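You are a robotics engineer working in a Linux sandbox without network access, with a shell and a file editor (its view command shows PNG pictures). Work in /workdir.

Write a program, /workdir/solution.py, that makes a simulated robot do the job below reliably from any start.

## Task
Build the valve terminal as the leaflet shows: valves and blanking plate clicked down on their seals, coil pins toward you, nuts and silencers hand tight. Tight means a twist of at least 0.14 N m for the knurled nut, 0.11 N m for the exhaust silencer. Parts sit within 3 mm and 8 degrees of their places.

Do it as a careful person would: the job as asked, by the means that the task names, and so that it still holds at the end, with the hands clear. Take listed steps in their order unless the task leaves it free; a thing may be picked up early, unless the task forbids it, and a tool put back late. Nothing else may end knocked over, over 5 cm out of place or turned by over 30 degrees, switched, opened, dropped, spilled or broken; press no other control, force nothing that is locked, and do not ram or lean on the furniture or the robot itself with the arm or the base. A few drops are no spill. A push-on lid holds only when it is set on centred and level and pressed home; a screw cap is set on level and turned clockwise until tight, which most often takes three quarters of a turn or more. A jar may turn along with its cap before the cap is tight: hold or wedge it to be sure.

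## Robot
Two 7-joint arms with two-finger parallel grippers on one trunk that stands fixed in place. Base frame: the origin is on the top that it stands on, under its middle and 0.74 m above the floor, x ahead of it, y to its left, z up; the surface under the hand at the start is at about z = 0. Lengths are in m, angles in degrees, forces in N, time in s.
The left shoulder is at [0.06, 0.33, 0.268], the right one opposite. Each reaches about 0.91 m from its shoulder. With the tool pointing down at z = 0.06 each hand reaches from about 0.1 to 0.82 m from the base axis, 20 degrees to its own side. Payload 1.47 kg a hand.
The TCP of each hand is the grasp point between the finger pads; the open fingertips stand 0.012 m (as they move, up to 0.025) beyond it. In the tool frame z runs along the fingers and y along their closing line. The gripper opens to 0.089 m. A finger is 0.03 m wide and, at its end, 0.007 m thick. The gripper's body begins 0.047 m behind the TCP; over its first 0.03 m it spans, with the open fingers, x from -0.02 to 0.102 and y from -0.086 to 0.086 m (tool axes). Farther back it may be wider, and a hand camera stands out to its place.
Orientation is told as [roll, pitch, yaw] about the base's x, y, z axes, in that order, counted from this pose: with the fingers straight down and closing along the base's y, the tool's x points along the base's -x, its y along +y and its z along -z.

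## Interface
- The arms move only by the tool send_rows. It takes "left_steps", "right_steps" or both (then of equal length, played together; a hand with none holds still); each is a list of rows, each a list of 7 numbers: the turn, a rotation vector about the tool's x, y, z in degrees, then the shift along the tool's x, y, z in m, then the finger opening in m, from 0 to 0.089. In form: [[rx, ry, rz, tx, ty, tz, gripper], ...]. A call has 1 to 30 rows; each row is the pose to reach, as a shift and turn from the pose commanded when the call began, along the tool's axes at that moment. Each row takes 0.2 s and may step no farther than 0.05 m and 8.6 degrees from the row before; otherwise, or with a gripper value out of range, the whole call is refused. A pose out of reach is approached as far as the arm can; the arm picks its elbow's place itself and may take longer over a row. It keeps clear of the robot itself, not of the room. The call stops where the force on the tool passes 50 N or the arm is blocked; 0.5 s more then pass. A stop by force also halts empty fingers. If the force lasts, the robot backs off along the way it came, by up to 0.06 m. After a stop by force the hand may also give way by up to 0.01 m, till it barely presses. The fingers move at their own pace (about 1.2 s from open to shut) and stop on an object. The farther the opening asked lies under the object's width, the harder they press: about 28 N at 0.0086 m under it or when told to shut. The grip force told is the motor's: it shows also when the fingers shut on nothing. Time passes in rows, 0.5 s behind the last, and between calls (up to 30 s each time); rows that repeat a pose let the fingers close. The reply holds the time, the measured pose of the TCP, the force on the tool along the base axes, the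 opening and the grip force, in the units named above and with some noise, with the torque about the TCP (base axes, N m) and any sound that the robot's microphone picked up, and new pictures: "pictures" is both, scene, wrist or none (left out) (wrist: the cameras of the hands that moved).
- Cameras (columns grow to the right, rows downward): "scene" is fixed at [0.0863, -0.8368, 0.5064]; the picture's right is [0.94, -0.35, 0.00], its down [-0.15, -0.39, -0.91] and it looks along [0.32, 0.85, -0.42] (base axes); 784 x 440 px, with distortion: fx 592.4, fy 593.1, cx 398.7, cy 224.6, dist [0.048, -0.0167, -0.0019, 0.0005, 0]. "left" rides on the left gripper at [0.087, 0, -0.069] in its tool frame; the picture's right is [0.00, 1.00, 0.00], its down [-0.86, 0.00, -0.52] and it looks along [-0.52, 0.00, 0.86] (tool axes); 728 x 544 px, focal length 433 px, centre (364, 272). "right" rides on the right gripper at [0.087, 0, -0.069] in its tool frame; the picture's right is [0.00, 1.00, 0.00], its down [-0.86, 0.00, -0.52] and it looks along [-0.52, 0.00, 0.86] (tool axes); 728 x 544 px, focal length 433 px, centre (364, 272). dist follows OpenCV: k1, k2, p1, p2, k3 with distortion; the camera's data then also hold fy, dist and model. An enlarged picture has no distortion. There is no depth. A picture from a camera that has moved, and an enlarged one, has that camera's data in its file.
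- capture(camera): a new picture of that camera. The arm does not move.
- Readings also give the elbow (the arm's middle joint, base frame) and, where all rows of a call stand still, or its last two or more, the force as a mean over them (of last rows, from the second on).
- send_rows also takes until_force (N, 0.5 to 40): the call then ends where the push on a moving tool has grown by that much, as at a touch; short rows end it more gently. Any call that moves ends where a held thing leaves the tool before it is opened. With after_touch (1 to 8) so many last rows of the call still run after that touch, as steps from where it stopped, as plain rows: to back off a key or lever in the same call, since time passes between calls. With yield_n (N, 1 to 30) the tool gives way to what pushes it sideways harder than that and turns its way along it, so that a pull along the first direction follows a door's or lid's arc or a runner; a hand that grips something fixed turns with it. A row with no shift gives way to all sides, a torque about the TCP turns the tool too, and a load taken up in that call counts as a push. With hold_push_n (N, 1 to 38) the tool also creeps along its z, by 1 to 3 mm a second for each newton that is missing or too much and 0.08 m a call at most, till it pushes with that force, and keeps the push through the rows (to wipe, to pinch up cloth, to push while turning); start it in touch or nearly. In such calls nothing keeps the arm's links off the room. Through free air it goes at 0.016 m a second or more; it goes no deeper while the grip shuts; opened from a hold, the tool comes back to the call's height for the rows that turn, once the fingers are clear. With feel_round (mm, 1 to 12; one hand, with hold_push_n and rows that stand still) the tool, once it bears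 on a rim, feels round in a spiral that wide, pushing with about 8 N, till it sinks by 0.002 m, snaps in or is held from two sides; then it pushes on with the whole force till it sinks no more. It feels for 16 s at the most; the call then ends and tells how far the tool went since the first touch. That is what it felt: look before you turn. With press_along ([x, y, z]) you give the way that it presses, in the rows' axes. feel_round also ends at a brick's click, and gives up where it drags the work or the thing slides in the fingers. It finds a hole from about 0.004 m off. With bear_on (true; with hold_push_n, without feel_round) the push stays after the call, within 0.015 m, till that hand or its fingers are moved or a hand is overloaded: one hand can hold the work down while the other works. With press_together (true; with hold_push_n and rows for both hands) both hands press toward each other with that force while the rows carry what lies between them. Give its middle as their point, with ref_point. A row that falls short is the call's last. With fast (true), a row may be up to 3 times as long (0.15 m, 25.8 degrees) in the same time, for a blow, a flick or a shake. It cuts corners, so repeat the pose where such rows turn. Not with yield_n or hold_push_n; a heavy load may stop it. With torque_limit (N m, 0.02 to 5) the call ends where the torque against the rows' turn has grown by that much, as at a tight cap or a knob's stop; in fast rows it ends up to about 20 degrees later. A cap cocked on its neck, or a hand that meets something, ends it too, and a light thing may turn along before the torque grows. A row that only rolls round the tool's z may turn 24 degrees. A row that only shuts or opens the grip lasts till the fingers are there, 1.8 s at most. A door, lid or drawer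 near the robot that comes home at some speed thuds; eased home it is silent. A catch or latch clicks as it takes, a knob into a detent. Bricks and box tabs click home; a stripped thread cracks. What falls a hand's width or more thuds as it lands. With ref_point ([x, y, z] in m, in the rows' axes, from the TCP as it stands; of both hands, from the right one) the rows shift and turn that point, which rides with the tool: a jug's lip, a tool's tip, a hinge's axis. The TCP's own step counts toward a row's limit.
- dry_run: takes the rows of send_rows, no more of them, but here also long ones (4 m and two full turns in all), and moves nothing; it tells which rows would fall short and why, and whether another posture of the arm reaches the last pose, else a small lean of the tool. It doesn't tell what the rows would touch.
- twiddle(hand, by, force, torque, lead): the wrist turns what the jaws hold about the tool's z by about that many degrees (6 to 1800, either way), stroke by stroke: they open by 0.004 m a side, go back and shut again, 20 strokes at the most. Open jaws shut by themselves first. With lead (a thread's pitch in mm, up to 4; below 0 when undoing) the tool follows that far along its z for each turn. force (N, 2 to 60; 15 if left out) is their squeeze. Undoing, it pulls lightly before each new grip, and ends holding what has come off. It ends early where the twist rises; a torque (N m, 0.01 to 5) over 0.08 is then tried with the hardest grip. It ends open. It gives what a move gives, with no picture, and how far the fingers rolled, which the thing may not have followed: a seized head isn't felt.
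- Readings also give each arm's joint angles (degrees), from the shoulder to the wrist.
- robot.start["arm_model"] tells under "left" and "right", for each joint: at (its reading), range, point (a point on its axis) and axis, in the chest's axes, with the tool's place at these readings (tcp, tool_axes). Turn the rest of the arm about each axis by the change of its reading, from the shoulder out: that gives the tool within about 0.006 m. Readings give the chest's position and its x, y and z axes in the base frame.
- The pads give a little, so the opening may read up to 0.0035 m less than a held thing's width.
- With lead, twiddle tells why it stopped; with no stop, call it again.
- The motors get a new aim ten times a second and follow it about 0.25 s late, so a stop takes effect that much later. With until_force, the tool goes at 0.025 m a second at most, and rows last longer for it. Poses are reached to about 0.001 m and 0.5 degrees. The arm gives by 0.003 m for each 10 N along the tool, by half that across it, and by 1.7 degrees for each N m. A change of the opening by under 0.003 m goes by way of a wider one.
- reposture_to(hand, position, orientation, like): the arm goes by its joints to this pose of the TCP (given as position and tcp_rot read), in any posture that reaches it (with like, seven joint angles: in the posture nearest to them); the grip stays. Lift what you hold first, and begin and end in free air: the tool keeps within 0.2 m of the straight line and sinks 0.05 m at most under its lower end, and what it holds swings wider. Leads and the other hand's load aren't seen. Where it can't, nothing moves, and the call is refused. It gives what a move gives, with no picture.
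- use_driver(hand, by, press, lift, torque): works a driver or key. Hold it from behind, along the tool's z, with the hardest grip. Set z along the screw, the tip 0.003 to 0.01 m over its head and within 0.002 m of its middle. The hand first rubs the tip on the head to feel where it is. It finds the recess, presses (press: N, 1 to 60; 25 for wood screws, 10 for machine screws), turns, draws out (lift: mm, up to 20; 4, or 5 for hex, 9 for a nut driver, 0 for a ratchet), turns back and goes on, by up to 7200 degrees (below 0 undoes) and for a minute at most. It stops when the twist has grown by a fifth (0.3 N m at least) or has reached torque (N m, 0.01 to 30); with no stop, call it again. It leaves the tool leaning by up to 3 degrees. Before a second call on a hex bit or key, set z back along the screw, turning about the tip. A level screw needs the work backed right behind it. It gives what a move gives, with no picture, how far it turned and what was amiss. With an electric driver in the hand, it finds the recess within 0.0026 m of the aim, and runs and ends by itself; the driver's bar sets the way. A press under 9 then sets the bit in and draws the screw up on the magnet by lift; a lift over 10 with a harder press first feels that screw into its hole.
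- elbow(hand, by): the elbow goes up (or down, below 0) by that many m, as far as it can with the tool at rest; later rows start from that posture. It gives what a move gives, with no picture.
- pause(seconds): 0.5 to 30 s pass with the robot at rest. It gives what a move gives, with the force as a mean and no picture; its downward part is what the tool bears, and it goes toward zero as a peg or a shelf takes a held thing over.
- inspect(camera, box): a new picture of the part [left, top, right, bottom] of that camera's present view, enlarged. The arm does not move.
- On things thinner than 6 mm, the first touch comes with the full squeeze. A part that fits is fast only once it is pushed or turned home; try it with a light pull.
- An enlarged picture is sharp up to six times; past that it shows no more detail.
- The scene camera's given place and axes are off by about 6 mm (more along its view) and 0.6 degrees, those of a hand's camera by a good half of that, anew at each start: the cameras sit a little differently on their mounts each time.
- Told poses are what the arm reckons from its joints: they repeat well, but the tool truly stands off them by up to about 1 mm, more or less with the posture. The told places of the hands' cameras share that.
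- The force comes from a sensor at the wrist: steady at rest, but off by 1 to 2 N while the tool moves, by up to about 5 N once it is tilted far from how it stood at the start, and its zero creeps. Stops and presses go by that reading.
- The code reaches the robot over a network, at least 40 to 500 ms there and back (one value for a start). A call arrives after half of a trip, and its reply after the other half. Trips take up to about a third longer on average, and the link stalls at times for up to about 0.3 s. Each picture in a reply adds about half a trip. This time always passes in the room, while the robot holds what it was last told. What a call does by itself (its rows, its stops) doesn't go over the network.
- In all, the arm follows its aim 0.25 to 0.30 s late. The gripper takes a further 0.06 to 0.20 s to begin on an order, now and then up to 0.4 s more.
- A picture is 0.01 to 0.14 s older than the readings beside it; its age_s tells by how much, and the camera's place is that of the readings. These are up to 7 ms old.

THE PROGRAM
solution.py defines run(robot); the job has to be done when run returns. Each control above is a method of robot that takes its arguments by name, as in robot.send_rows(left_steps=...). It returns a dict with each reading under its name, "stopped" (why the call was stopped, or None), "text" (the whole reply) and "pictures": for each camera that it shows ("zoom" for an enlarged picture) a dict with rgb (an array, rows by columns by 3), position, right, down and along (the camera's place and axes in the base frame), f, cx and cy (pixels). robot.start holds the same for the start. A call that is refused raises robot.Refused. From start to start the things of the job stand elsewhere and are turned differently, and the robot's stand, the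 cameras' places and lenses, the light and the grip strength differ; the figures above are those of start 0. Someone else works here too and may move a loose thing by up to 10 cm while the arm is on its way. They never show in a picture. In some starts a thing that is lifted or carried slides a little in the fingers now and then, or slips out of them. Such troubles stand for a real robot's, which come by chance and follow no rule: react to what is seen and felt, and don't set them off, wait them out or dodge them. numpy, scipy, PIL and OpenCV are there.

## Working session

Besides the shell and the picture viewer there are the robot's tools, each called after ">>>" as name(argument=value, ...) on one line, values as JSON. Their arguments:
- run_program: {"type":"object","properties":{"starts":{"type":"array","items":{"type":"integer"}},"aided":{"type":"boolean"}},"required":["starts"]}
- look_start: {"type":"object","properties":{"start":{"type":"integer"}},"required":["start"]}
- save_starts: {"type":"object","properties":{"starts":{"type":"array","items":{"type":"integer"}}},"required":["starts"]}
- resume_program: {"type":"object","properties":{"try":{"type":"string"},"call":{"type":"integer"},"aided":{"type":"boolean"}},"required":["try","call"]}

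Start 0 reads:
time_s: 0.0
left_position: [0.3816, 0.0882, 0.3235]
left_tcp_rot: [0.0, 0.0, 0.1]
left_contact_force: [0.0, 0.0, 0.0]
left_moment: [0.0, 0.0, 0.0]
left_gripper_width: 0.0887
left_gripper_force: 0.1
left_joint angles: [48.0, -15.1, -9.6, 116.7, -2.6, 78.3, -140.7]
left_elbow: [0.0489, 0.3561, 0.5638]
right_position: [0.4122, -0.2104, 0.2794]
right_tcp_rot: [0.0, 0.1, 0.0]
right_contact_force: [0.0, 0.0, 0.0]
right_moment: [0.0, 0.0, 0.0]
right_gripper_width: 0.0887
right_gripper_force: 0.0
right_joint angles: [79.0, -33.8, -48.3, 127.6, -25.2, 77.7, -138.3]
right_elbow: [0.073, -0.4689, 0.531]
chest position: [-0.0002, -0.0, 0.268]
chest axes: [[1.0, 0.0004, 0.0], [-0.0004, 1.0, 0.0], [0.0, 0.0, 1.0]]
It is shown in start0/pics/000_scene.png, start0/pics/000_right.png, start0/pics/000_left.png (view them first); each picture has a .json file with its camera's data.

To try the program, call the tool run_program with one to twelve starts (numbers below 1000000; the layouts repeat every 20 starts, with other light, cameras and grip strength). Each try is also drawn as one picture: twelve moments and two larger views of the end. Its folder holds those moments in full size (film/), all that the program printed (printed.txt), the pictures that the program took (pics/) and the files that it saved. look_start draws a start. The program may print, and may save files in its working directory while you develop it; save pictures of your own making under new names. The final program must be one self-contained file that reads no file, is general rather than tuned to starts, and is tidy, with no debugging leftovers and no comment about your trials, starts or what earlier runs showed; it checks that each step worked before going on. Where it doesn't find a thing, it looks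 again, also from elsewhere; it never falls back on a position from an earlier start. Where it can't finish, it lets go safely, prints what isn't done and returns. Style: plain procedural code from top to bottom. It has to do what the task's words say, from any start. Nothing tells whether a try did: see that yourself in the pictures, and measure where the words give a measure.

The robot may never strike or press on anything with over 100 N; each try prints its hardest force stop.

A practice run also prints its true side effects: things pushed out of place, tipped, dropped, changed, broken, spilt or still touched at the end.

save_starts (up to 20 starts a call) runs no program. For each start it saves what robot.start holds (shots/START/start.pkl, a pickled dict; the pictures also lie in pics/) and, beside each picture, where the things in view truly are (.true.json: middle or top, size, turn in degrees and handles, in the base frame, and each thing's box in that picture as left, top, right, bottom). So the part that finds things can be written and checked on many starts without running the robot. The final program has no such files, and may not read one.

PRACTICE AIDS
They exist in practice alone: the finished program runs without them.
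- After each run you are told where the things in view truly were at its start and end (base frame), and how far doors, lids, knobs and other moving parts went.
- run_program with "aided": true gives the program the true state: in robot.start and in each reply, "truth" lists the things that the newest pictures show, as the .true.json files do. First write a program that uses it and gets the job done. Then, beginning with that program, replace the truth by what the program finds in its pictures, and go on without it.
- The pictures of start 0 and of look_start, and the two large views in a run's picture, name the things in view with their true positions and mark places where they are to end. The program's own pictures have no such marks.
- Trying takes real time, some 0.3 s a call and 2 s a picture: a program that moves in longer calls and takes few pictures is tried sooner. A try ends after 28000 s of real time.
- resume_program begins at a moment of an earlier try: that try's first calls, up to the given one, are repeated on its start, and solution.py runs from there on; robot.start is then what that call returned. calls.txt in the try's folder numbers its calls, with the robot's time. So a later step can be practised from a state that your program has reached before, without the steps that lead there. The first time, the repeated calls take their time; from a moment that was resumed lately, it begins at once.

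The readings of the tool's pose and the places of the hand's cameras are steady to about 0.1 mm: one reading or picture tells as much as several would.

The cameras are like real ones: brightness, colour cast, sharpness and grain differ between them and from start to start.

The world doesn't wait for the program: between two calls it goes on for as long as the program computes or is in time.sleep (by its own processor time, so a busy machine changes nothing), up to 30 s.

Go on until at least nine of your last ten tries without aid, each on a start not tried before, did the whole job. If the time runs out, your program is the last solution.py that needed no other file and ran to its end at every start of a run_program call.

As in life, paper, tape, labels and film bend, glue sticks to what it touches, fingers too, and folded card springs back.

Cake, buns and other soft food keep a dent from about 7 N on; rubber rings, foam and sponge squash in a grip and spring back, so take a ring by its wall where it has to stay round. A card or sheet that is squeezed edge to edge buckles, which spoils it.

```bash
cd /workdir; ls -laR . | head -50; cat start0/pics/*.json; nproc; free -g; python3 -c "import cv2, scipy, numpy; print(cv2.__version__, scipy.__version__, numpy.__version__)"
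```

```text
.:
total 16
drwxr-xr-x  4 agent agent 4096 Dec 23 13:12 .
drwxr-xr-x 22 root  root  4096 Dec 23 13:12 ..
drwxr-xr-x  2 agent agent 4096 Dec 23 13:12 pics
drwxr-xr-x  3 agent agent 4096 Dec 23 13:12 start0

./pics:
total 8
drwxr-xr-x 2 agent agent 4096 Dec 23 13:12 .
drwxr-xr-x 4 agent agent 4096 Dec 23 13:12 ..

./start0:
total 12
drwxr-xr-x 3 agent agent 4096 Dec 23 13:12 .
drwxr-xr-x 4 agent agent 4096 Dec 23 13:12 ..
drwxr-xr-x 2 agent agent 4096 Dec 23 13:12 pics

./start0/pics:
total 1392
drwxr-xr-x 2 agent agent   4096 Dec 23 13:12 .
drwxr-xr-x 3 agent agent   4096 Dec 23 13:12 ..
-rw-r--r-- 1 agent agent    195 Jan  1  1970 000_left.json
-rw-r--r-- 1 agent agent 498154 Jan  1  1970 000_left.png
-rw-r--r-- 1 agent agent    197 Jan  1  1970 000_right.json
-rw-r--r-- 1 agent agent 492245 Jan  1  1970 000_right.png
-rw-r--r-- 1 agent agent    277 Jan  1  1970 000_scene.json
-rw-r--r-- 1 agent agent 408362 Jan  1  1970 000_scene.png
{"position": [0.2946, 0.0886, 0.3935], "right": [0.0011, 1.0, 0.0009], "down": [0.8561, -0.0015, 0.5168], "along": [0.5168, 0.0002, -0.8561], "f": 432.9, "cx": 364.0, "cy": 272.0, "age_s": 0.031}{"position": [0.3257, -0.2099, 0.3493], "right": [0.0015, 1.0, 0.0001], "down": [0.8565, -0.0013, 0.5162], "along": [0.5162, -0.0007, -0.8565], "f": 432.9, "cx": 364.0, "cy": 272.0, "age_s": 0.032}{"position": [0.0863, -0.8368, 0.5064], "right": [0.9361, -0.3518, 0.0], "down": [-0.1471, -0.3915, -0.9084], "along": [0.3195, 0.8503, -0.4182], "f": 592.4, "cx": 398.7, "cy": 224.6, "fy": 593.1, "dist": [0.048, -0.0167, -0.0019, 0.0005, 0], "model": "radial", "age_s": 0.038}2
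               total        used        free      shared  buff/cache   available
Mem:               3           0           3           0           0           3
Swap:              0           0           0
4.12.0 1.16.1 2.3.5
```

View /workdir/start0/pics/000_scene.png

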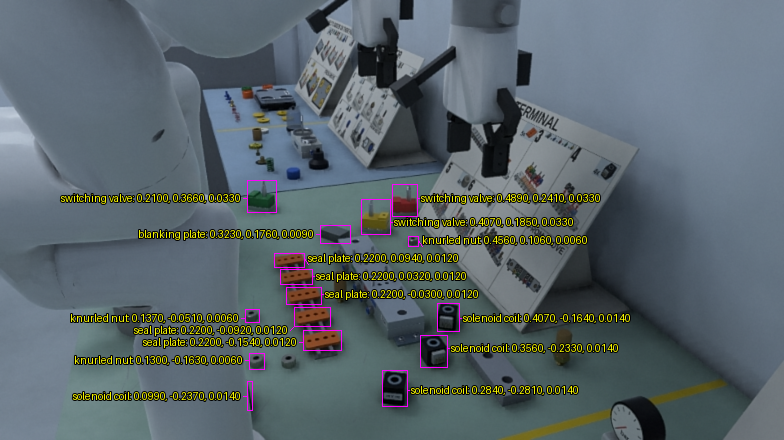

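View /workdir/start0/pics/000_right.png

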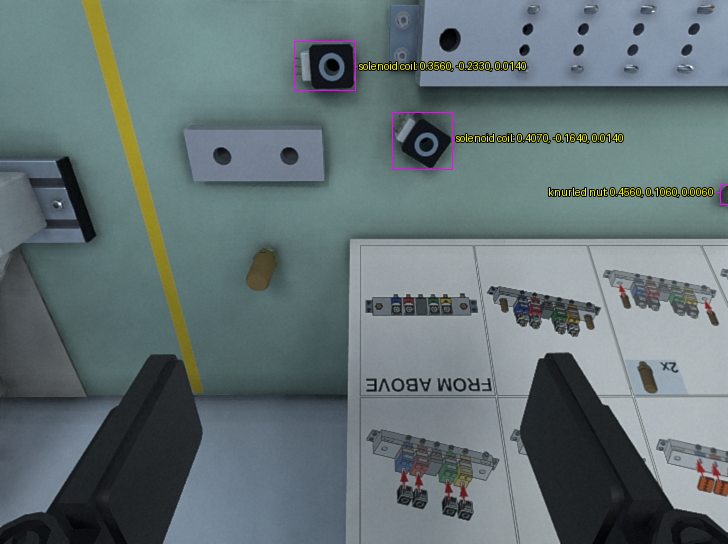

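View /workdir/start0/pics/000_left.png

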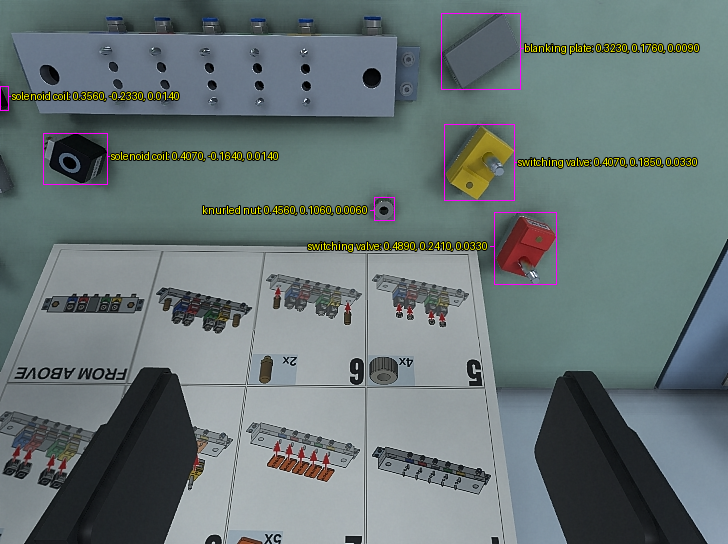

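>>> save_starts(starts=[0,1,2,3,4,5,6,7,8,9,10,11,12,13,14,15,16,17,18,19])

```text
shots/0: start.pkl, pics/000_scene.true.json, pics/000_right.true.json, pics/000_left.true.json
shots/1: start.pkl, pics/000_scene.true.json, pics/000_right.true.json, pics/000_left.true.json
shots/2: start.pkl, pics/000_scene.true.json, pics/000_right.true.json, pics/000_left.true.json
shots/3: start.pkl, pics/000_scene.true.json, pics/000_right.true.json, pics/000_left.true.json
shots/4: start.pkl, pics/000_scene.true.json, pics/000_right.true.json, pics/000_left.true.json
shots/5: start.pkl, pics/000_scene.true.json, pics/000_right.true.json, pics/000_left.true.json
shots/6: start.pkl, pics/000_scene.true.json, pics/000_right.true.json, pics/000_left.true.json
shots/7: start.pkl, pics/000_scene.true.json, pics/000_right.true.json, pics/000_left.true.json
shots/8: start.pkl, pics/000_scene.true.json, pics/000_right.true.json, pics/000_left.true.json
shots/9: start.pkl, pics/000_scene.true.json, pics/000_right.true.json, pics/000_left.true.json
shots/10: start.pkl, pics/000_scene.true.json, pics/000_right.true.json, pics/000_left.true.json
shots/11: start.pkl, pics/000_scene.true.json, pics/000_right.true.json, pics/000_left.true.json
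shots/12: start.pkl, pics/000_scene.true.json, pics/000_right.true.json, pics/000_left.true.json
shots/13: start.pkl, pics/000_scene.true.json, pics/000_right.true.json, pics/000_left.true.json
shots/14: start.pkl, pics/000_scene.true.json, pics/000_right.true.json, pics/000_left.true.json
shots/15: start.pkl, pics/000_scene.true.json, pics/000_right.true.json, pics/000_left.true.json
shots/16: start.pkl, pics/000_scene.true.json, pics/000_right.true.json, pics/000_left.true.json
shots/17: start.pkl, pics/000_scene.true.json, pics/000_right.true.json, pics/000_left.true.json
shots/18: start.pkl, pics/000_scene.true.json, pics/000_right.true.json, pics/000_left.true.json
shots/19: start.pkl, pics/000_scene.true.json, pics/000_right.true.json, pics/000_left.true.json
```

```bash
cd /workdir; ls -R shots/0; cat shots/0/pics/*.true.json; python3 -c "
import pickle
s=pickle.load(open('shots/0/start.pkl','rb'))
for k,v in s.items():
    if k=='pictures':
        for c,p in v.items(): print(c,{a:(b if a!='rgb' else b.shape) for a,b in p.items()})
    else: print(k,repr(v))
"
```

```text
shots/0:
pics
start.pkl

shots/0/pics:
000_left.json
000_left.png
000_left.true.json
000_right.json
000_right.png
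000_right.true.json
000_scene.json
000_scene.png
000_scene.true.json
{"time_s": 0.0, "things": [{"name": "seal plate", "centre": [0.22, 0.094, 0.012], "size": [0.03, 0.048, 0.004], "yaw": -90.0, "tilt": 0, "foot_top_z": [0.01, 0.015]}, {"name": "solenoid coil", "centre": [0.407, -0.164, 0.014], "size": [0.028, 0.036, 0.027], "yaw": -32.0, "tilt": 0, "foot_top_z": [0.0, 0.027], "box": [43, 133, 107, 184]}, {"name": "seal plate", "centre": [0.22, 0.032, 0.012], "size": [0.03, 0.048, 0.004], "yaw": -90.0, "tilt": 0, "foot_top_z": [0.01, 0.015]}, {"name": "solenoid coil", "centre": [0.284, -0.281, 0.014], "size": [0.028, 0.036, 0.027], "yaw": 153.0, "tilt": 0, "foot_top_z": [0.0, 0.027]}, {"name": "seal plate", "centre": [0.22, -0.03, 0.012], "size": [0.03, 0.048, 0.004], "yaw": -90.0, "tilt": 0, "foot_top_z": [0.01, 0.015]}, {"name": "seal plate", "centre": [0.22, -0.092, 0.012], "size": [0.03, 0.048, 0.004], "yaw": -90.0, "tilt": 0, "foot_top_z": [0.01, 0.015]}, {"name": "solenoid coil", "centre": [0.099, -0.237, 0.014], "size": [0.028, 0.036, 0.027], "yaw": 2.0, "tilt": 0, "foot_top_z": [0.0, 0.027]}, {"name": "seal plate", "centre": [0.22, -0.154, 0.012], "size": [0.03, 0.048, 0.004], "yaw": -90.0, "tilt": 0, "foot_top_z": [0.01, 0.015]}, {"name": "solenoid coil", "centre": [0.356, -0.233, 0.014], "size": [0.028, 0.036, 0.027], "yaw": 1.0, "tilt": 0, "foot_top_z": [0.0, 0.027], "box": [0, 86, 8, 110]}, {"name": "switching valve", "centre": [0.407, 0.185, 0.033], "size": [0.03, 0.05, 0.066], "yaw": 59.0, "tilt": 0, "foot_top_z": [0.0, 0.066], "box": [444, 124, 514, 200]}, {"name": "knurled nut", "centre": [0.137, -0.051, 0.006], "size": [0.019, 0.018, 0.011], "yaw": -52.0, "tilt": 0, "foot_top_z": [0.0, 0.011]}, {"name": "switching valve", "centre": [0.21, 0.366, 0.033],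 "size": [0.03, 0.05, 0.066], "yaw": -127.0, "tilt": 0, "foot_top_z": [0.0, 0.066]}, {"name": "knurled nut", "centre": [0.13, -0.163, 0.006], "size": [0.019, 0.018, 0.011], "yaw": -179.0, "tilt": 0, "foot_top_z": [0.0, 0.011]}, {"name": "blanking plate", "centre": [0.323, 0.176, 0.009], "size": [0.03, 0.05, 0.018], "yaw": 35.0, "tilt": 0, "foot_top_z": [0.0, 0.018], "box": [441, 13, 520, 89]}, {"name": "switching valve", "centre": [0.489, 0.241, 0.033], "size": [0.03, 0.05, 0.066], "yaw": -108.0, "tilt": 0, "foot_top_z": [0.0, 0.066], "box": [494, 212, 556, 284]}, {"name": "knurled nut", "centre": [0.456, 0.106, 0.006], "size": [0.019, 0.018, 0.011], "yaw": 89.0, "tilt": 0, "foot_top_z": [0.0, 0.011], "box": [374, 197, 394, 220]}]}{"time_s": 0.0, "things": [{"name": "seal plate", "centre": [0.22, 0.094, 0.012], "size": [0.03, 0.048, 0.004], "yaw": -90.0, "tilt": 0, "foot_top_z": [0.01, 0.015]}, {"name": "solenoid coil", "centre": [0.407, -0.164, 0.014], "size": [0.028, 0.036, 0.027], "yaw": -32.0, "tilt": 0, "foot_top_z": [0.0, 0.027], "box": [392, 112, 452, 169]}, {"name": "seal plate", "centre": [0.22, 0.032, 0.012], "size": [0.03, 0.048, 0.004], "yaw": -90.0, "tilt": 0, "foot_top_z": [0.01, 0.015]}, {"name": "solenoid coil", "centre": [0.284, -0.281, 0.014], "size": [0.028, 0.036, 0.027], "yaw": 153.0, "tilt": 0, "foot_top_z": [0.0, 0.027]}, {"name": "seal plate", "centre": [0.22, -0.03, 0.012], "size": [0.03, 0.048, 0.004], "yaw": -90.0, "tilt": 0, "foot_top_z": [0.01, 0.015]}, {"name": "seal plate", "centre": [0.22, -0.092, 0.012], "size": [0.03, 0.048, 0.004], "yaw": -90.0, "tilt": 0, "foot_top_z": [0.01, 0.015]}, {"name": "solenoid coil", "centre": [0.099, -0.237, 0.014], "size": [0.028, 0.036, 0.027], "yaw": 2.0, "tilt": 0, "foot_top_z": [0.0, 0.027]}, {"name": "seal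 plate", "centre": [0.22, -0.154, 0.012], "size": [0.03, 0.048, 0.004], "yaw": -90.0, "tilt": 0, "foot_top_z": [0.01, 0.015]}, {"name": "solenoid coil", "centre": [0.356, -0.233, 0.014], "size": [0.028, 0.036, 0.027], "yaw": 1.0, "tilt": 0, "foot_top_z": [0.0, 0.027], "box": [294, 41, 355, 90]}, {"name": "switching valve", "centre": [0.407, 0.185, 0.033], "size": [0.03, 0.05, 0.066], "yaw": 59.0, "tilt": 0, "foot_top_z": [0.0, 0.066]}, {"name": "knurled nut", "centre": [0.137, -0.051, 0.006], "size": [0.019, 0.018, 0.011], "yaw": -52.0, "tilt": 0, "foot_top_z": [0.0, 0.011]}, {"name": "switching valve", "centre": [0.21, 0.366, 0.033], "size": [0.03, 0.05, 0.066], "yaw": -127.0, "tilt": 0, "foot_top_z": [0.0, 0.066]}, {"name": "knurled nut", "centre": [0.13, -0.163, 0.006], "size": [0.019, 0.018, 0.011], "yaw": -179.0, "tilt": 0, "foot_top_z": [0.0, 0.011]}, {"name": "blanking plate", "centre": [0.323, 0.176, 0.009], "size": [0.03, 0.05, 0.018], "yaw": 35.0, "tilt": 0, "foot_top_z": [0.0, 0.018]}, {"name": "switching valve", "centre": [0.489, 0.241, 0.033], "size": [0.03, 0.05, 0.066], "yaw": -108.0, "tilt": 0, "foot_top_z": [0.0, 0.066]}, {"name": "knurled nut", "centre": [0.456, 0.106, 0.006], "size": [0.019, 0.018, 0.011], "yaw": 89.0, "tilt": 0, "foot_top_z": [0.0, 0.011], "box": [720, 185, 728, 204]}]}{"time_s": 0.0, "things": [{"name": "seal plate", "centre": [0.22, 0.094, 0.012], "size": [0.03, 0.048, 0.004], "yaw": -90.0, "tilt": 0, "foot_top_z": [0.01, 0.015], "box": [274, 253, 304, 267]}, {"name": "solenoid coil", "centre": [0.407, -0.164, 0.014], "size": [0.028, 0.036, 0.027], "yaw": -32.0, "tilt": 0, "foot_top_z": [0.0, 0.027], "box": [437, 303, 459, 331]}, {"name": "seal plate", "centre": [0.22, 0.032, 0.012], "size": [0.03, 0.048, 0.004], "yaw": -90.0, "tilt":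 0, "foot_top_z": [0.01, 0.015], "box": [280, 269, 312, 284]}, {"name": "solenoid coil", "centre": [0.284, -0.281, 0.014], "size": [0.028, 0.036, 0.027], "yaw": 153.0, "tilt": 0, "foot_top_z": [0.0, 0.027], "box": [382, 370, 407, 406]}, {"name": "seal plate", "centre": [0.22, -0.03, 0.012], "size": [0.03, 0.048, 0.004], "yaw": -90.0, "tilt": 0, "foot_top_z": [0.01, 0.015], "box": [286, 287, 321, 304]}, {"name": "seal plate", "centre": [0.22, -0.092, 0.012], "size": [0.03, 0.048, 0.004], "yaw": -90.0, "tilt": 0, "foot_top_z": [0.01, 0.015], "box": [294, 307, 330, 326]}, {"name": "solenoid coil", "centre": [0.099, -0.237, 0.014], "size": [0.028, 0.036, 0.027], "yaw": 2.0, "tilt": 0, "foot_top_z": [0.0, 0.027], "box": [247, 381, 252, 410]}, {"name": "seal plate", "centre": [0.22, -0.154, 0.012], "size": [0.03, 0.048, 0.004], "yaw": -90.0, "tilt": 0, "foot_top_z": [0.01, 0.015], "box": [303, 330, 341, 350]}, {"name": "solenoid coil", "centre": [0.356, -0.233, 0.014], "size": [0.028, 0.036, 0.027], "yaw": 1.0, "tilt": 0, "foot_top_z": [0.0, 0.027], "box": [420, 335, 447, 367]}, {"name": "switching valve", "centre": [0.407, 0.185, 0.033], "size": [0.03, 0.05, 0.066], "yaw": 59.0, "tilt": 0, "foot_top_z": [0.0, 0.066], "box": [361, 199, 390, 234]}, {"name": "knurled nut", "centre": [0.137, -0.051, 0.006], "size": [0.019, 0.018, 0.011], "yaw": -52.0, "tilt": 0, "foot_top_z": [0.0, 0.011], "box": [245, 309, 259, 322]}, {"name": "switching valve", "centre": [0.21, 0.366, 0.033], "size": [0.03, 0.05, 0.066], "yaw": -127.0, "tilt": 0, "foot_top_z": [0.0, 0.066], "box": [247, 180, 276, 212]}, {"name": "knurled nut", "centre": [0.13, -0.163, 0.006], "size": [0.019, 0.018, 0.011], "yaw": -179.0, "tilt": 0, "foot_top_z": [0.0, 0.011], "box": [249, 353, 264, 369]}, {"name": "blanking plate",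 "centre": [0.323, 0.176, 0.009], "size": [0.03, 0.05, 0.018], "yaw": 35.0, "tilt": 0, "foot_top_z": [0.0, 0.018], "box": [320, 225, 350, 243]}, {"name": "switching valve", "centre": [0.489, 0.241, 0.033], "size": [0.03, 0.05, 0.066], "yaw": -108.0, "tilt": 0, "foot_top_z": [0.0, 0.066], "box": [392, 184, 417, 216]}, {"name": "knurled nut", "centre": [0.456, 0.106, 0.006], "size": [0.019, 0.018, 0.011], "yaw": 89.0, "tilt": 0, "foot_top_z": [0.0, 0.011], "box": [408, 236, 418, 246]}]}stopped None
text 'time_s: 0.0\nleft_position: [0.3816, 0.0882, 0.3235]\nleft_tcp_rot: [0.0, 0.0, 0.1]\nleft_contact_force: [0.0, 0.0, 0.0]\nleft_moment: [0.0, 0.0, 0.0]\nleft_gripper_width: 0.0887\nleft_gripper_force: 0.1\nleft_joint angles: [48.0, -15.1, -9.6, 116.7, -2.6, 78.3, -140.7]\nleft_elbow: [0.0489, 0.3561, 0.5638]\nright_position: [0.4122, -0.2104, 0.2794]\nright_tcp_rot: [0.0, 0.1, 0.0]\nright_contact_force: [0.0, 0.0, 0.0]\nright_moment: [0.0, 0.0, 0.0]\nright_gripper_width: 0.0887\nright_gripper_force: 0.0\nright_joint angles: [79.0, -33.8, -48.3, 127.6, -25.2, 77.7, -138.3]\nright_elbow: [0.073, -0.4689, 0.531]\nchest position: [-0.0002, -0.0, 0.268]\nchest axes: [[1.0, 0.0004, 0.0], [-0.0004, 1.0, 0.0], [0.0, 0.0, 1.0]]'
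time_s 0.0
left_position [0.3816, 0.0882, 0.3235]
left_tcp_rot [0.0, 0.0, 0.1]
left_contact_force [0.0, 0.0, 0.0]
left_moment [0.0, 0.0, 0.0]
left_gripper_width 0.0887
left_gripper_force 0.1
left_joint angles [48.0, -15.1, -9.6, 116.7, -2.6, 78.3, -140.7]
left_elbow [0.0489, 0.3561, 0.5638]
right_position [0.4122, -0.2104, 0.2794]
right_tcp_rot [0.0, 0.1, 0.0]
right_contact_force [0.0, 0.0, 0.0]
right_moment [0.0, 0.0, 0.0]
right_gripper_width 0.0887
right_gripper_force 0.0
right_joint angles [79.0, -33.8, -48.3, 127.6, -25.2, 77.7, -138.3]
right_elbow [0.073, -0.4689, 0.531]
chest position [-0.0002, -0.0, 0.268]
chest axes [[1.0, 0.0004, 0.0], [-0.0004, 1.0, 0.0], [0.0, 0.0, 1.0]]
scene {'position': array([ 0.0863, -0.8368,  0.5064]), 'right': array([ 0.9361, -0.3518,  0.    ]), 'down': array([-0.1471, -0.3915, -0.9084]), 'along': array([ 0.3195,  0.8503, -0.4182]), 'f': 592.4, 'cx': 398.7, 'cy': 224.6, 'fy': 593.1, 'dist': array([ 0.048 , -0.0167, -0.0019,  0.0005,  0.    ]), 'model': 'radial', 'age_s': 0.038, 'rgb': (440, 784, 3)}
right {'position': array([ 0.3257, -0.2099,  0.3493]), 'right': array([1.5e-03, 1.0e+00, 1.0e-04]), 'down': array([ 0.8565, -0.0013,  0.5162]), 'along': array([ 5.162e-01, -7.000e-04, -8.565e-01]), 'f': 432.9, 'cx': 364.0, 'cy': 272.0, 'age_s': 0.032, 'rgb': (544, 728, 3)}
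left {'position': array([0.2946, 0.0886, 0.3935]), 'right': array([1.1e-03, 1.0e+00, 9.0e-04]), 'down': array([ 0.8561, -0.0015,  0.5168]), 'along': array([ 5.168e-01,  2.000e-04, -8.561e-01]), 'f': 432.9, 'cx': 364.0, 'cy': 272.0, 'age_s': 0.031, 'rgb': (544, 728, 3)}
arm_model {'left': {'at': [48.02, -15.13, -9.6, 116.7, -2.56, 78.26, -140.69], 'range': [[-175.0, 175.0], [-116.0, 118.0], [-175.0, 175.0], [-3.0, 181.0], [-175.0, 175.0], [-95.0, 178.0], [-175.0, 175.0]], 'point': [[0.06, 0.33, 0.0], [0.06, 0.33, 0.0], [0.0089, 0.3868, 0.2829], [0.0488, 0.3556, 0.2964], [0.3228, 0.136, 0.3024], [0.3228, 0.136, 0.3024], [0.3816, 0.0879, 0.2053]], 'axis': [[0.0, 0.0, -1.0], [0.7434, 0.6688, 0.0], [0.1745, -0.194, -0.9654], [0.6253, 0.7792, -0.0435], [-0.758, 0.6196, 0.2039], [0.633, 0.7742, 0.0002], [0.0002, -0.0004, 1.0]], 'slides': [False, False, False, False, False, False, False], 'tcp': [0.3816, 0.088, 0.0555], 'tool_axes': [[-1.0, -0.0007, 0.0002], [-0.0007, 1.0, 0.0004], [-0.0002, 0.0004, -1.0]]}, 'right': {'at': [78.98, -33.82, -48.28, 127.6, -25.16, 77.74, -138.28], 'range': [[-175.0, 175.0], [-116.0, 118.0], [-175.0, 175.0], [-3.0, 181.0], [-175.0, 175.0], [-95.0, 178.0], [-175.0, 175.0]], 'point': [[0.06, -0.33, 0.0], [0.06, -0.33, 0.0], [0.0288, -0.4901, 0.2435], [0.0728, -0.4691, 0.2629], [0.3557, -0.261, 0.2583], [0.3557, -0.261, 0.2583], [0.4123, -0.2104, 0.1612]], 'axis': [[0.0, 0.0, 1.0], [-0.9816, 0.1911, 0.0], [-0.1064, -0.5463, 0.8308], [-0.5348, 0.7358, 0.4154], [0.729, 0.6503, -0.2135], [-0.6656, 0.7463, 0.0001], [-0.001, -0.0007, -1.0]], 'slides': [False, False, False, False, False, False, False], 'tcp': [0.4121, -0.2105, 0.0114], 'tool_axes': [[-1.0, -0.0002, 0.001], [-0.0002, 1.0, -0.0007], [-0.001, -0.0007, -1.0]]}}
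```

```bash
cd /workdir; mkdir -p my; cat > my/mont.py <<'E'
import cv2, numpy as np, pickle
for g in range(5):
    rows=[]
    for s in range(g*4,g*4+4):
        st=pickle.load(open(f'shots/{s}/start.pkl','rb'))
        ims=[]
        for c in ['scene','right','left']:
            im=st['pictures'][c]['rgb'][:,:,::-1].copy()
            im=cv2.resize(im,(int(im.shape[1]*400/im.shape[0]),400))
            cv2.putText(im,str(s),(5,25),0,1,(0,0,255),2)
            ims.append(im)
        rows.append(np.hstack(ims))
    w=max(r.shape[1] for r in rows)
    rows=[np.pad(r,((0,0),(0,w-r.shape[1]),(0,0))) for r in rows]
    cv2.imwrite(f'my/m{g}.png',np.vstack(rows))
for s in range(20):
    st=pickle.load(open(f'shots/{s}/start.pkl','rb'))
    print(s,st['left_position'],st['left_tcp_rot'],st['right_position'],st['chest position'],[(c,p['rgb'].shape,p['f'],p['cx'],p['cy'],p.get('dist')) for c,p in st['pictures'].items()], st['pictures']['scene']['position'])
E
python3 my/mont.py
```

```text
0 [0.3816, 0.0882, 0.3235] [0.0, 0.0, 0.1] [0.4122, -0.2104, 0.2794] [-0.0002, -0.0, 0.268] [('scene', (440, 784, 3), 592.4, 398.7, 224.6, array([ 0.048 , -0.0167, -0.0019,  0.0005,  0.    ])), ('right', (544, 728, 3), 432.9, 364.0, 272.0, None), ('left', (544, 728, 3), 432.9, 364.0, 272.0, None)] [ 0.0863 -0.8368  0.5064]
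1 [0.435, 0.4522, 0.3233] [0.0, -0.1, 0.1] [0.3893, 0.04, 0.2918] [-0.0001, -0.0001, 0.268] [('scene', (440, 784, 3), 574.2, 398.7, 224.6, array([ 0.048 , -0.0167, -0.0019,  0.0005,  0.    ])), ('right', (544, 728, 3), 432.9, 364.0, 272.0, None), ('left', (544, 728, 3), 432.9, 364.0, 272.0, None)] [0.0849 0.931  0.4602]
2 [0.4596, 0.361, 0.3002] [0.0, 0.0, 0.0] [0.5625, -0.0585, 0.2733] [0.0, 0.0001, 0.268] [('scene', (440, 784, 3), 567.7, 398.7, 224.6, array([ 0.048 , -0.0167, -0.0019,  0.0005,  0.    ])), ('right', (544, 728, 3), 432.9, 364.0, 272.0, None), ('left', (544, 728, 3), 432.9, 364.0, 272.0, None)] [0.0107 0.8998 0.5703]
3 [0.4261, 0.2426, 0.2991] [-0.2, -0.1, 0.3] [0.3856, -0.0678, 0.3066] [0.0, 0.0, 0.2681] [('scene', (440, 784, 3), 558.7, 398.7, 224.6, array([ 0.048 , -0.0167, -0.0019,  0.0005,  0.    ])), ('right', (544, 728, 3), 432.9, 364.0, 272.0, None), ('left', (544, 728, 3), 432.9, 364.0, 272.0, None)] [-0.0271  0.7678  0.4629]
4 [0.3925, 0.2451, 0.348] [0.0, 0.0, 0.1] [0.383, -0.0812, 0.299] [0.0002, -0.0001, 0.2682] [('scene', (440, 784, 3), 566.5, 398.7, 224.6, array([ 0.048 , -0.0167, -0.0019,  0.0005,  0.    ])), ('right', (544, 728, 3), 432.9, 364.0, 272.0, None), ('left', (544, 728, 3), 432.9, 364.0, 272.0, None)] [0.1319 0.8851 0.4265]
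5 [0.3837, 0.2589, 0.3015] [0.0, 0.1, 0.1] [0.4604, -0.047, 0.2654] [-0.0001, 0.0001, 0.268] [('scene', (440, 784, 3), 535.3, 398.7, 224.6, array([ 0.048 , -0.0167, -0.0019,  0.0005,  0.    ])), ('right', (544, 728, 3), 432.9, 364.0, 272.0, None), ('left', (544, 728, 3), 432.9, 364.0, 272.0, None)] [ 0.0909 -0.743   0.5061]
6 [0.3691, 0.1289, 0.3435] [0.0, -0.1, -0.1] [0.4015, -0.2284, 0.2772] [-0.0001, 0.0001, 0.268] [('scene', (440, 784, 3), 566.9, 398.7, 224.6, array([ 0.048 , -0.0167, -0.0019,  0.0005,  0.    ])), ('right', (544, 728, 3), 432.9, 364.0, 272.0, None), ('left', (544, 728, 3), 432.9, 364.0, 272.0, None)] [ 0.1451 -0.929   0.4324]
7 [0.4635, 0.266, 0.2527] [0.0, -0.1, 0.1] [0.4428, -0.1362, 0.259] [0.0, -0.0001, 0.2679] [('scene', (440, 784, 3), 592.4, 398.7, 224.6, array([ 0.048 , -0.0167, -0.0019,  0.0005,  0.    ])), ('right', (544, 728, 3), 432.9, 364.0, 272.0, None), ('left', (544, 728, 3), 432.9, 364.0, 272.0, None)] [0.0371 0.7673 0.3141]
8 [0.3833, 0.2592, 0.3609] [-0.2, -0.3, 0.0] [0.3879, -0.0533, 0.3093] [-0.0001, 0.0001, 0.268] [('scene', (440, 784, 3), 592.4, 398.7, 224.6, array([ 0.048 , -0.0167, -0.0019,  0.0005,  0.    ])), ('right', (544, 728, 3), 432.9, 364.0, 272.0, None), ('left', (544, 728, 3), 432.9, 364.0, 272.0, None)] [ 0.1028 -0.769   0.7312]
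9 [0.3802, 0.2643, 0.3107] [0.3, -0.1, 0.1] [0.3837, -0.0777, 0.3421] [-0.0001, 0.0, 0.268] [('scene', (440, 784, 3), 544.0, 398.7, 224.6, array([ 0.048 , -0.0167, -0.0019,  0.0005,  0.    ])), ('right', (544, 728, 3), 432.9, 364.0, 272.0, None), ('left', (544, 728, 3), 432.9, 364.0, 272.0, None)] [0.0363 0.8687 0.5404]
10 [0.4695, 0.3532, 0.2784] [0.0, 0.0, 0.1] [0.5271, -0.0848, 0.3573] [0.0, -0.0002, 0.268] [('scene', (440, 784, 3), 492.7, 398.7, 224.6, array([ 0.048 , -0.0167, -0.0019,  0.0005,  0.    ])), ('right', (544, 728, 3), 432.9, 364.0, 272.0, None), ('left', (544, 728, 3), 432.9, 364.0, 272.0, None)] [-0.0209 -0.038   1.1044]
11 [0.4571, 0.4487, 0.2664] [0.0, 0.0, 0.0] [0.4345, -0.3302, 0.2668] [0.0002, -0.0, 0.2679] [('scene', (440, 784, 3), 592.4, 398.7, 224.6, array([ 0.048 , -0.0167, -0.0019,  0.0005,  0.    ])), ('right', (544, 728, 3), 432.9, 364.0, 272.0, None), ('left', (544, 728, 3), 432.9, 364.0, 272.0, None)] [0.0264 0.9065 0.5517]
12 [0.3426, 0.4603, 0.3611] [0.0, 0.0, 0.1] [0.4579, 0.0701, 0.2567] [0.0001, 0.0, 0.2681] [('scene', (440, 784, 3), 592.4, 398.7, 224.6, array([ 0.048 , -0.0167, -0.0019,  0.0005,  0.    ])), ('right', (544, 728, 3), 432.9, 364.0, 272.0, None), ('left', (544, 728, 3), 432.9, 364.0, 272.0, None)] [-0.3292  1.2999  0.4696]
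13 [0.3657, 0.1415, 0.3371] [0.0, 0.0, 0.1] [0.3944, -0.2421, 0.322] [-0.0, 0.0, 0.268] [('scene', (440, 784, 3), 592.4, 398.7, 224.6, array([ 0.048 , -0.0167, -0.0019,  0.0005,  0.    ])), ('right', (544, 728, 3), 432.9, 364.0, 272.0, None), ('left', (544, 728, 3), 432.9, 364.0, 272.0, None)] [ 0.1236 -0.9788  0.3277]
14 [0.3741, 0.4874, 0.3609] [0.0, 0.0, 0.0] [0.4628, 0.0037, 0.3071] [0.0, -0.0, 0.2679] [('scene', (440, 784, 3), 592.4, 398.7, 224.6, array([ 0.048 , -0.0167, -0.0019,  0.0005,  0.    ])), ('right', (544, 728, 3), 432.9, 364.0, 272.0, None), ('left', (544, 728, 3), 432.9, 364.0, 272.0, None)] [0.0541 0.0326 1.0364]
15 [0.3565, 0.1619, 0.3594] [0.0, 0.0, 0.1] [0.4424, -0.2218, 0.3535] [-0.0, -0.0002, 0.2679] [('scene', (440, 784, 3), 592.4, 398.7, 224.6, array([ 0.048 , -0.0167, -0.0019,  0.0005,  0.    ])), ('right', (544, 728, 3), 432.9, 364.0, 272.0, None), ('left', (544, 728, 3), 432.9, 364.0, 272.0, None)] [ 0.0164 -0.1763  1.0307]
16 [0.3853, 0.0725, 0.3198] [0.1, -0.1, 0.1] [0.3683, -0.28, 0.3354] [0.0, -0.0, 0.2681] [('scene', (440, 784, 3), 592.4, 398.7, 224.6, array([ 0.048 , -0.0167, -0.0019,  0.0005,  0.    ])), ('right', (544, 728, 3), 432.9, 364.0, 272.0, None), ('left', (544, 728, 3), 432.9, 364.0, 272.0, None)] [-0.0494 -0.8998  0.4799]
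17 [0.3961, 0.5044, 0.3496] [0.0, 0.0, 0.0] [0.4617, 0.0315, 0.26] [0.0, -0.0001, 0.268] [('scene', (440, 784, 3), 545.2, 398.7, 224.6, array([ 0.048 , -0.0167, -0.0019,  0.0005,  0.    ])), ('right', (544, 728, 3), 432.9, 364.0, 272.0, None), ('left', (544, 728, 3), 432.9, 364.0, 272.0, None)] [0.0175 0.9865 0.3579]
18 [0.3669, 0.137, 0.3108] [0.0, 0.0, 0.0] [0.4199, -0.1951, 0.2571] [-0.0001, 0.0, 0.2679] [('scene', (440, 784, 3), 582.0, 398.7, 224.6, array([ 0.048 , -0.0167, -0.0019,  0.0005,  0.    ])), ('right', (544, 728, 3), 432.9, 364.0, 272.0, None), ('left', (544, 728, 3), 432.9, 364.0, 272.0, None)] [ 0.0417 -0.8905  0.5012]
19 [0.3714, 0.1231, 0.3254] [-0.1, 0.1, 0.0] [0.3502, -0.1754, 0.3366] [0.0, -0.0001, 0.2679] [('scene', (440, 784, 3), 592.4, 398.7, 224.6, array([ 0.048 , -0.0167, -0.0019,  0.0005,  0.    ])), ('right', (544, 728, 3), 432.9, 364.0, 272.0, None), ('left', (544, 728, 3), 432.9, 364.0, 272.0, None)] [ 7.000e-04 -9.358e-01  4.476e-01]
```

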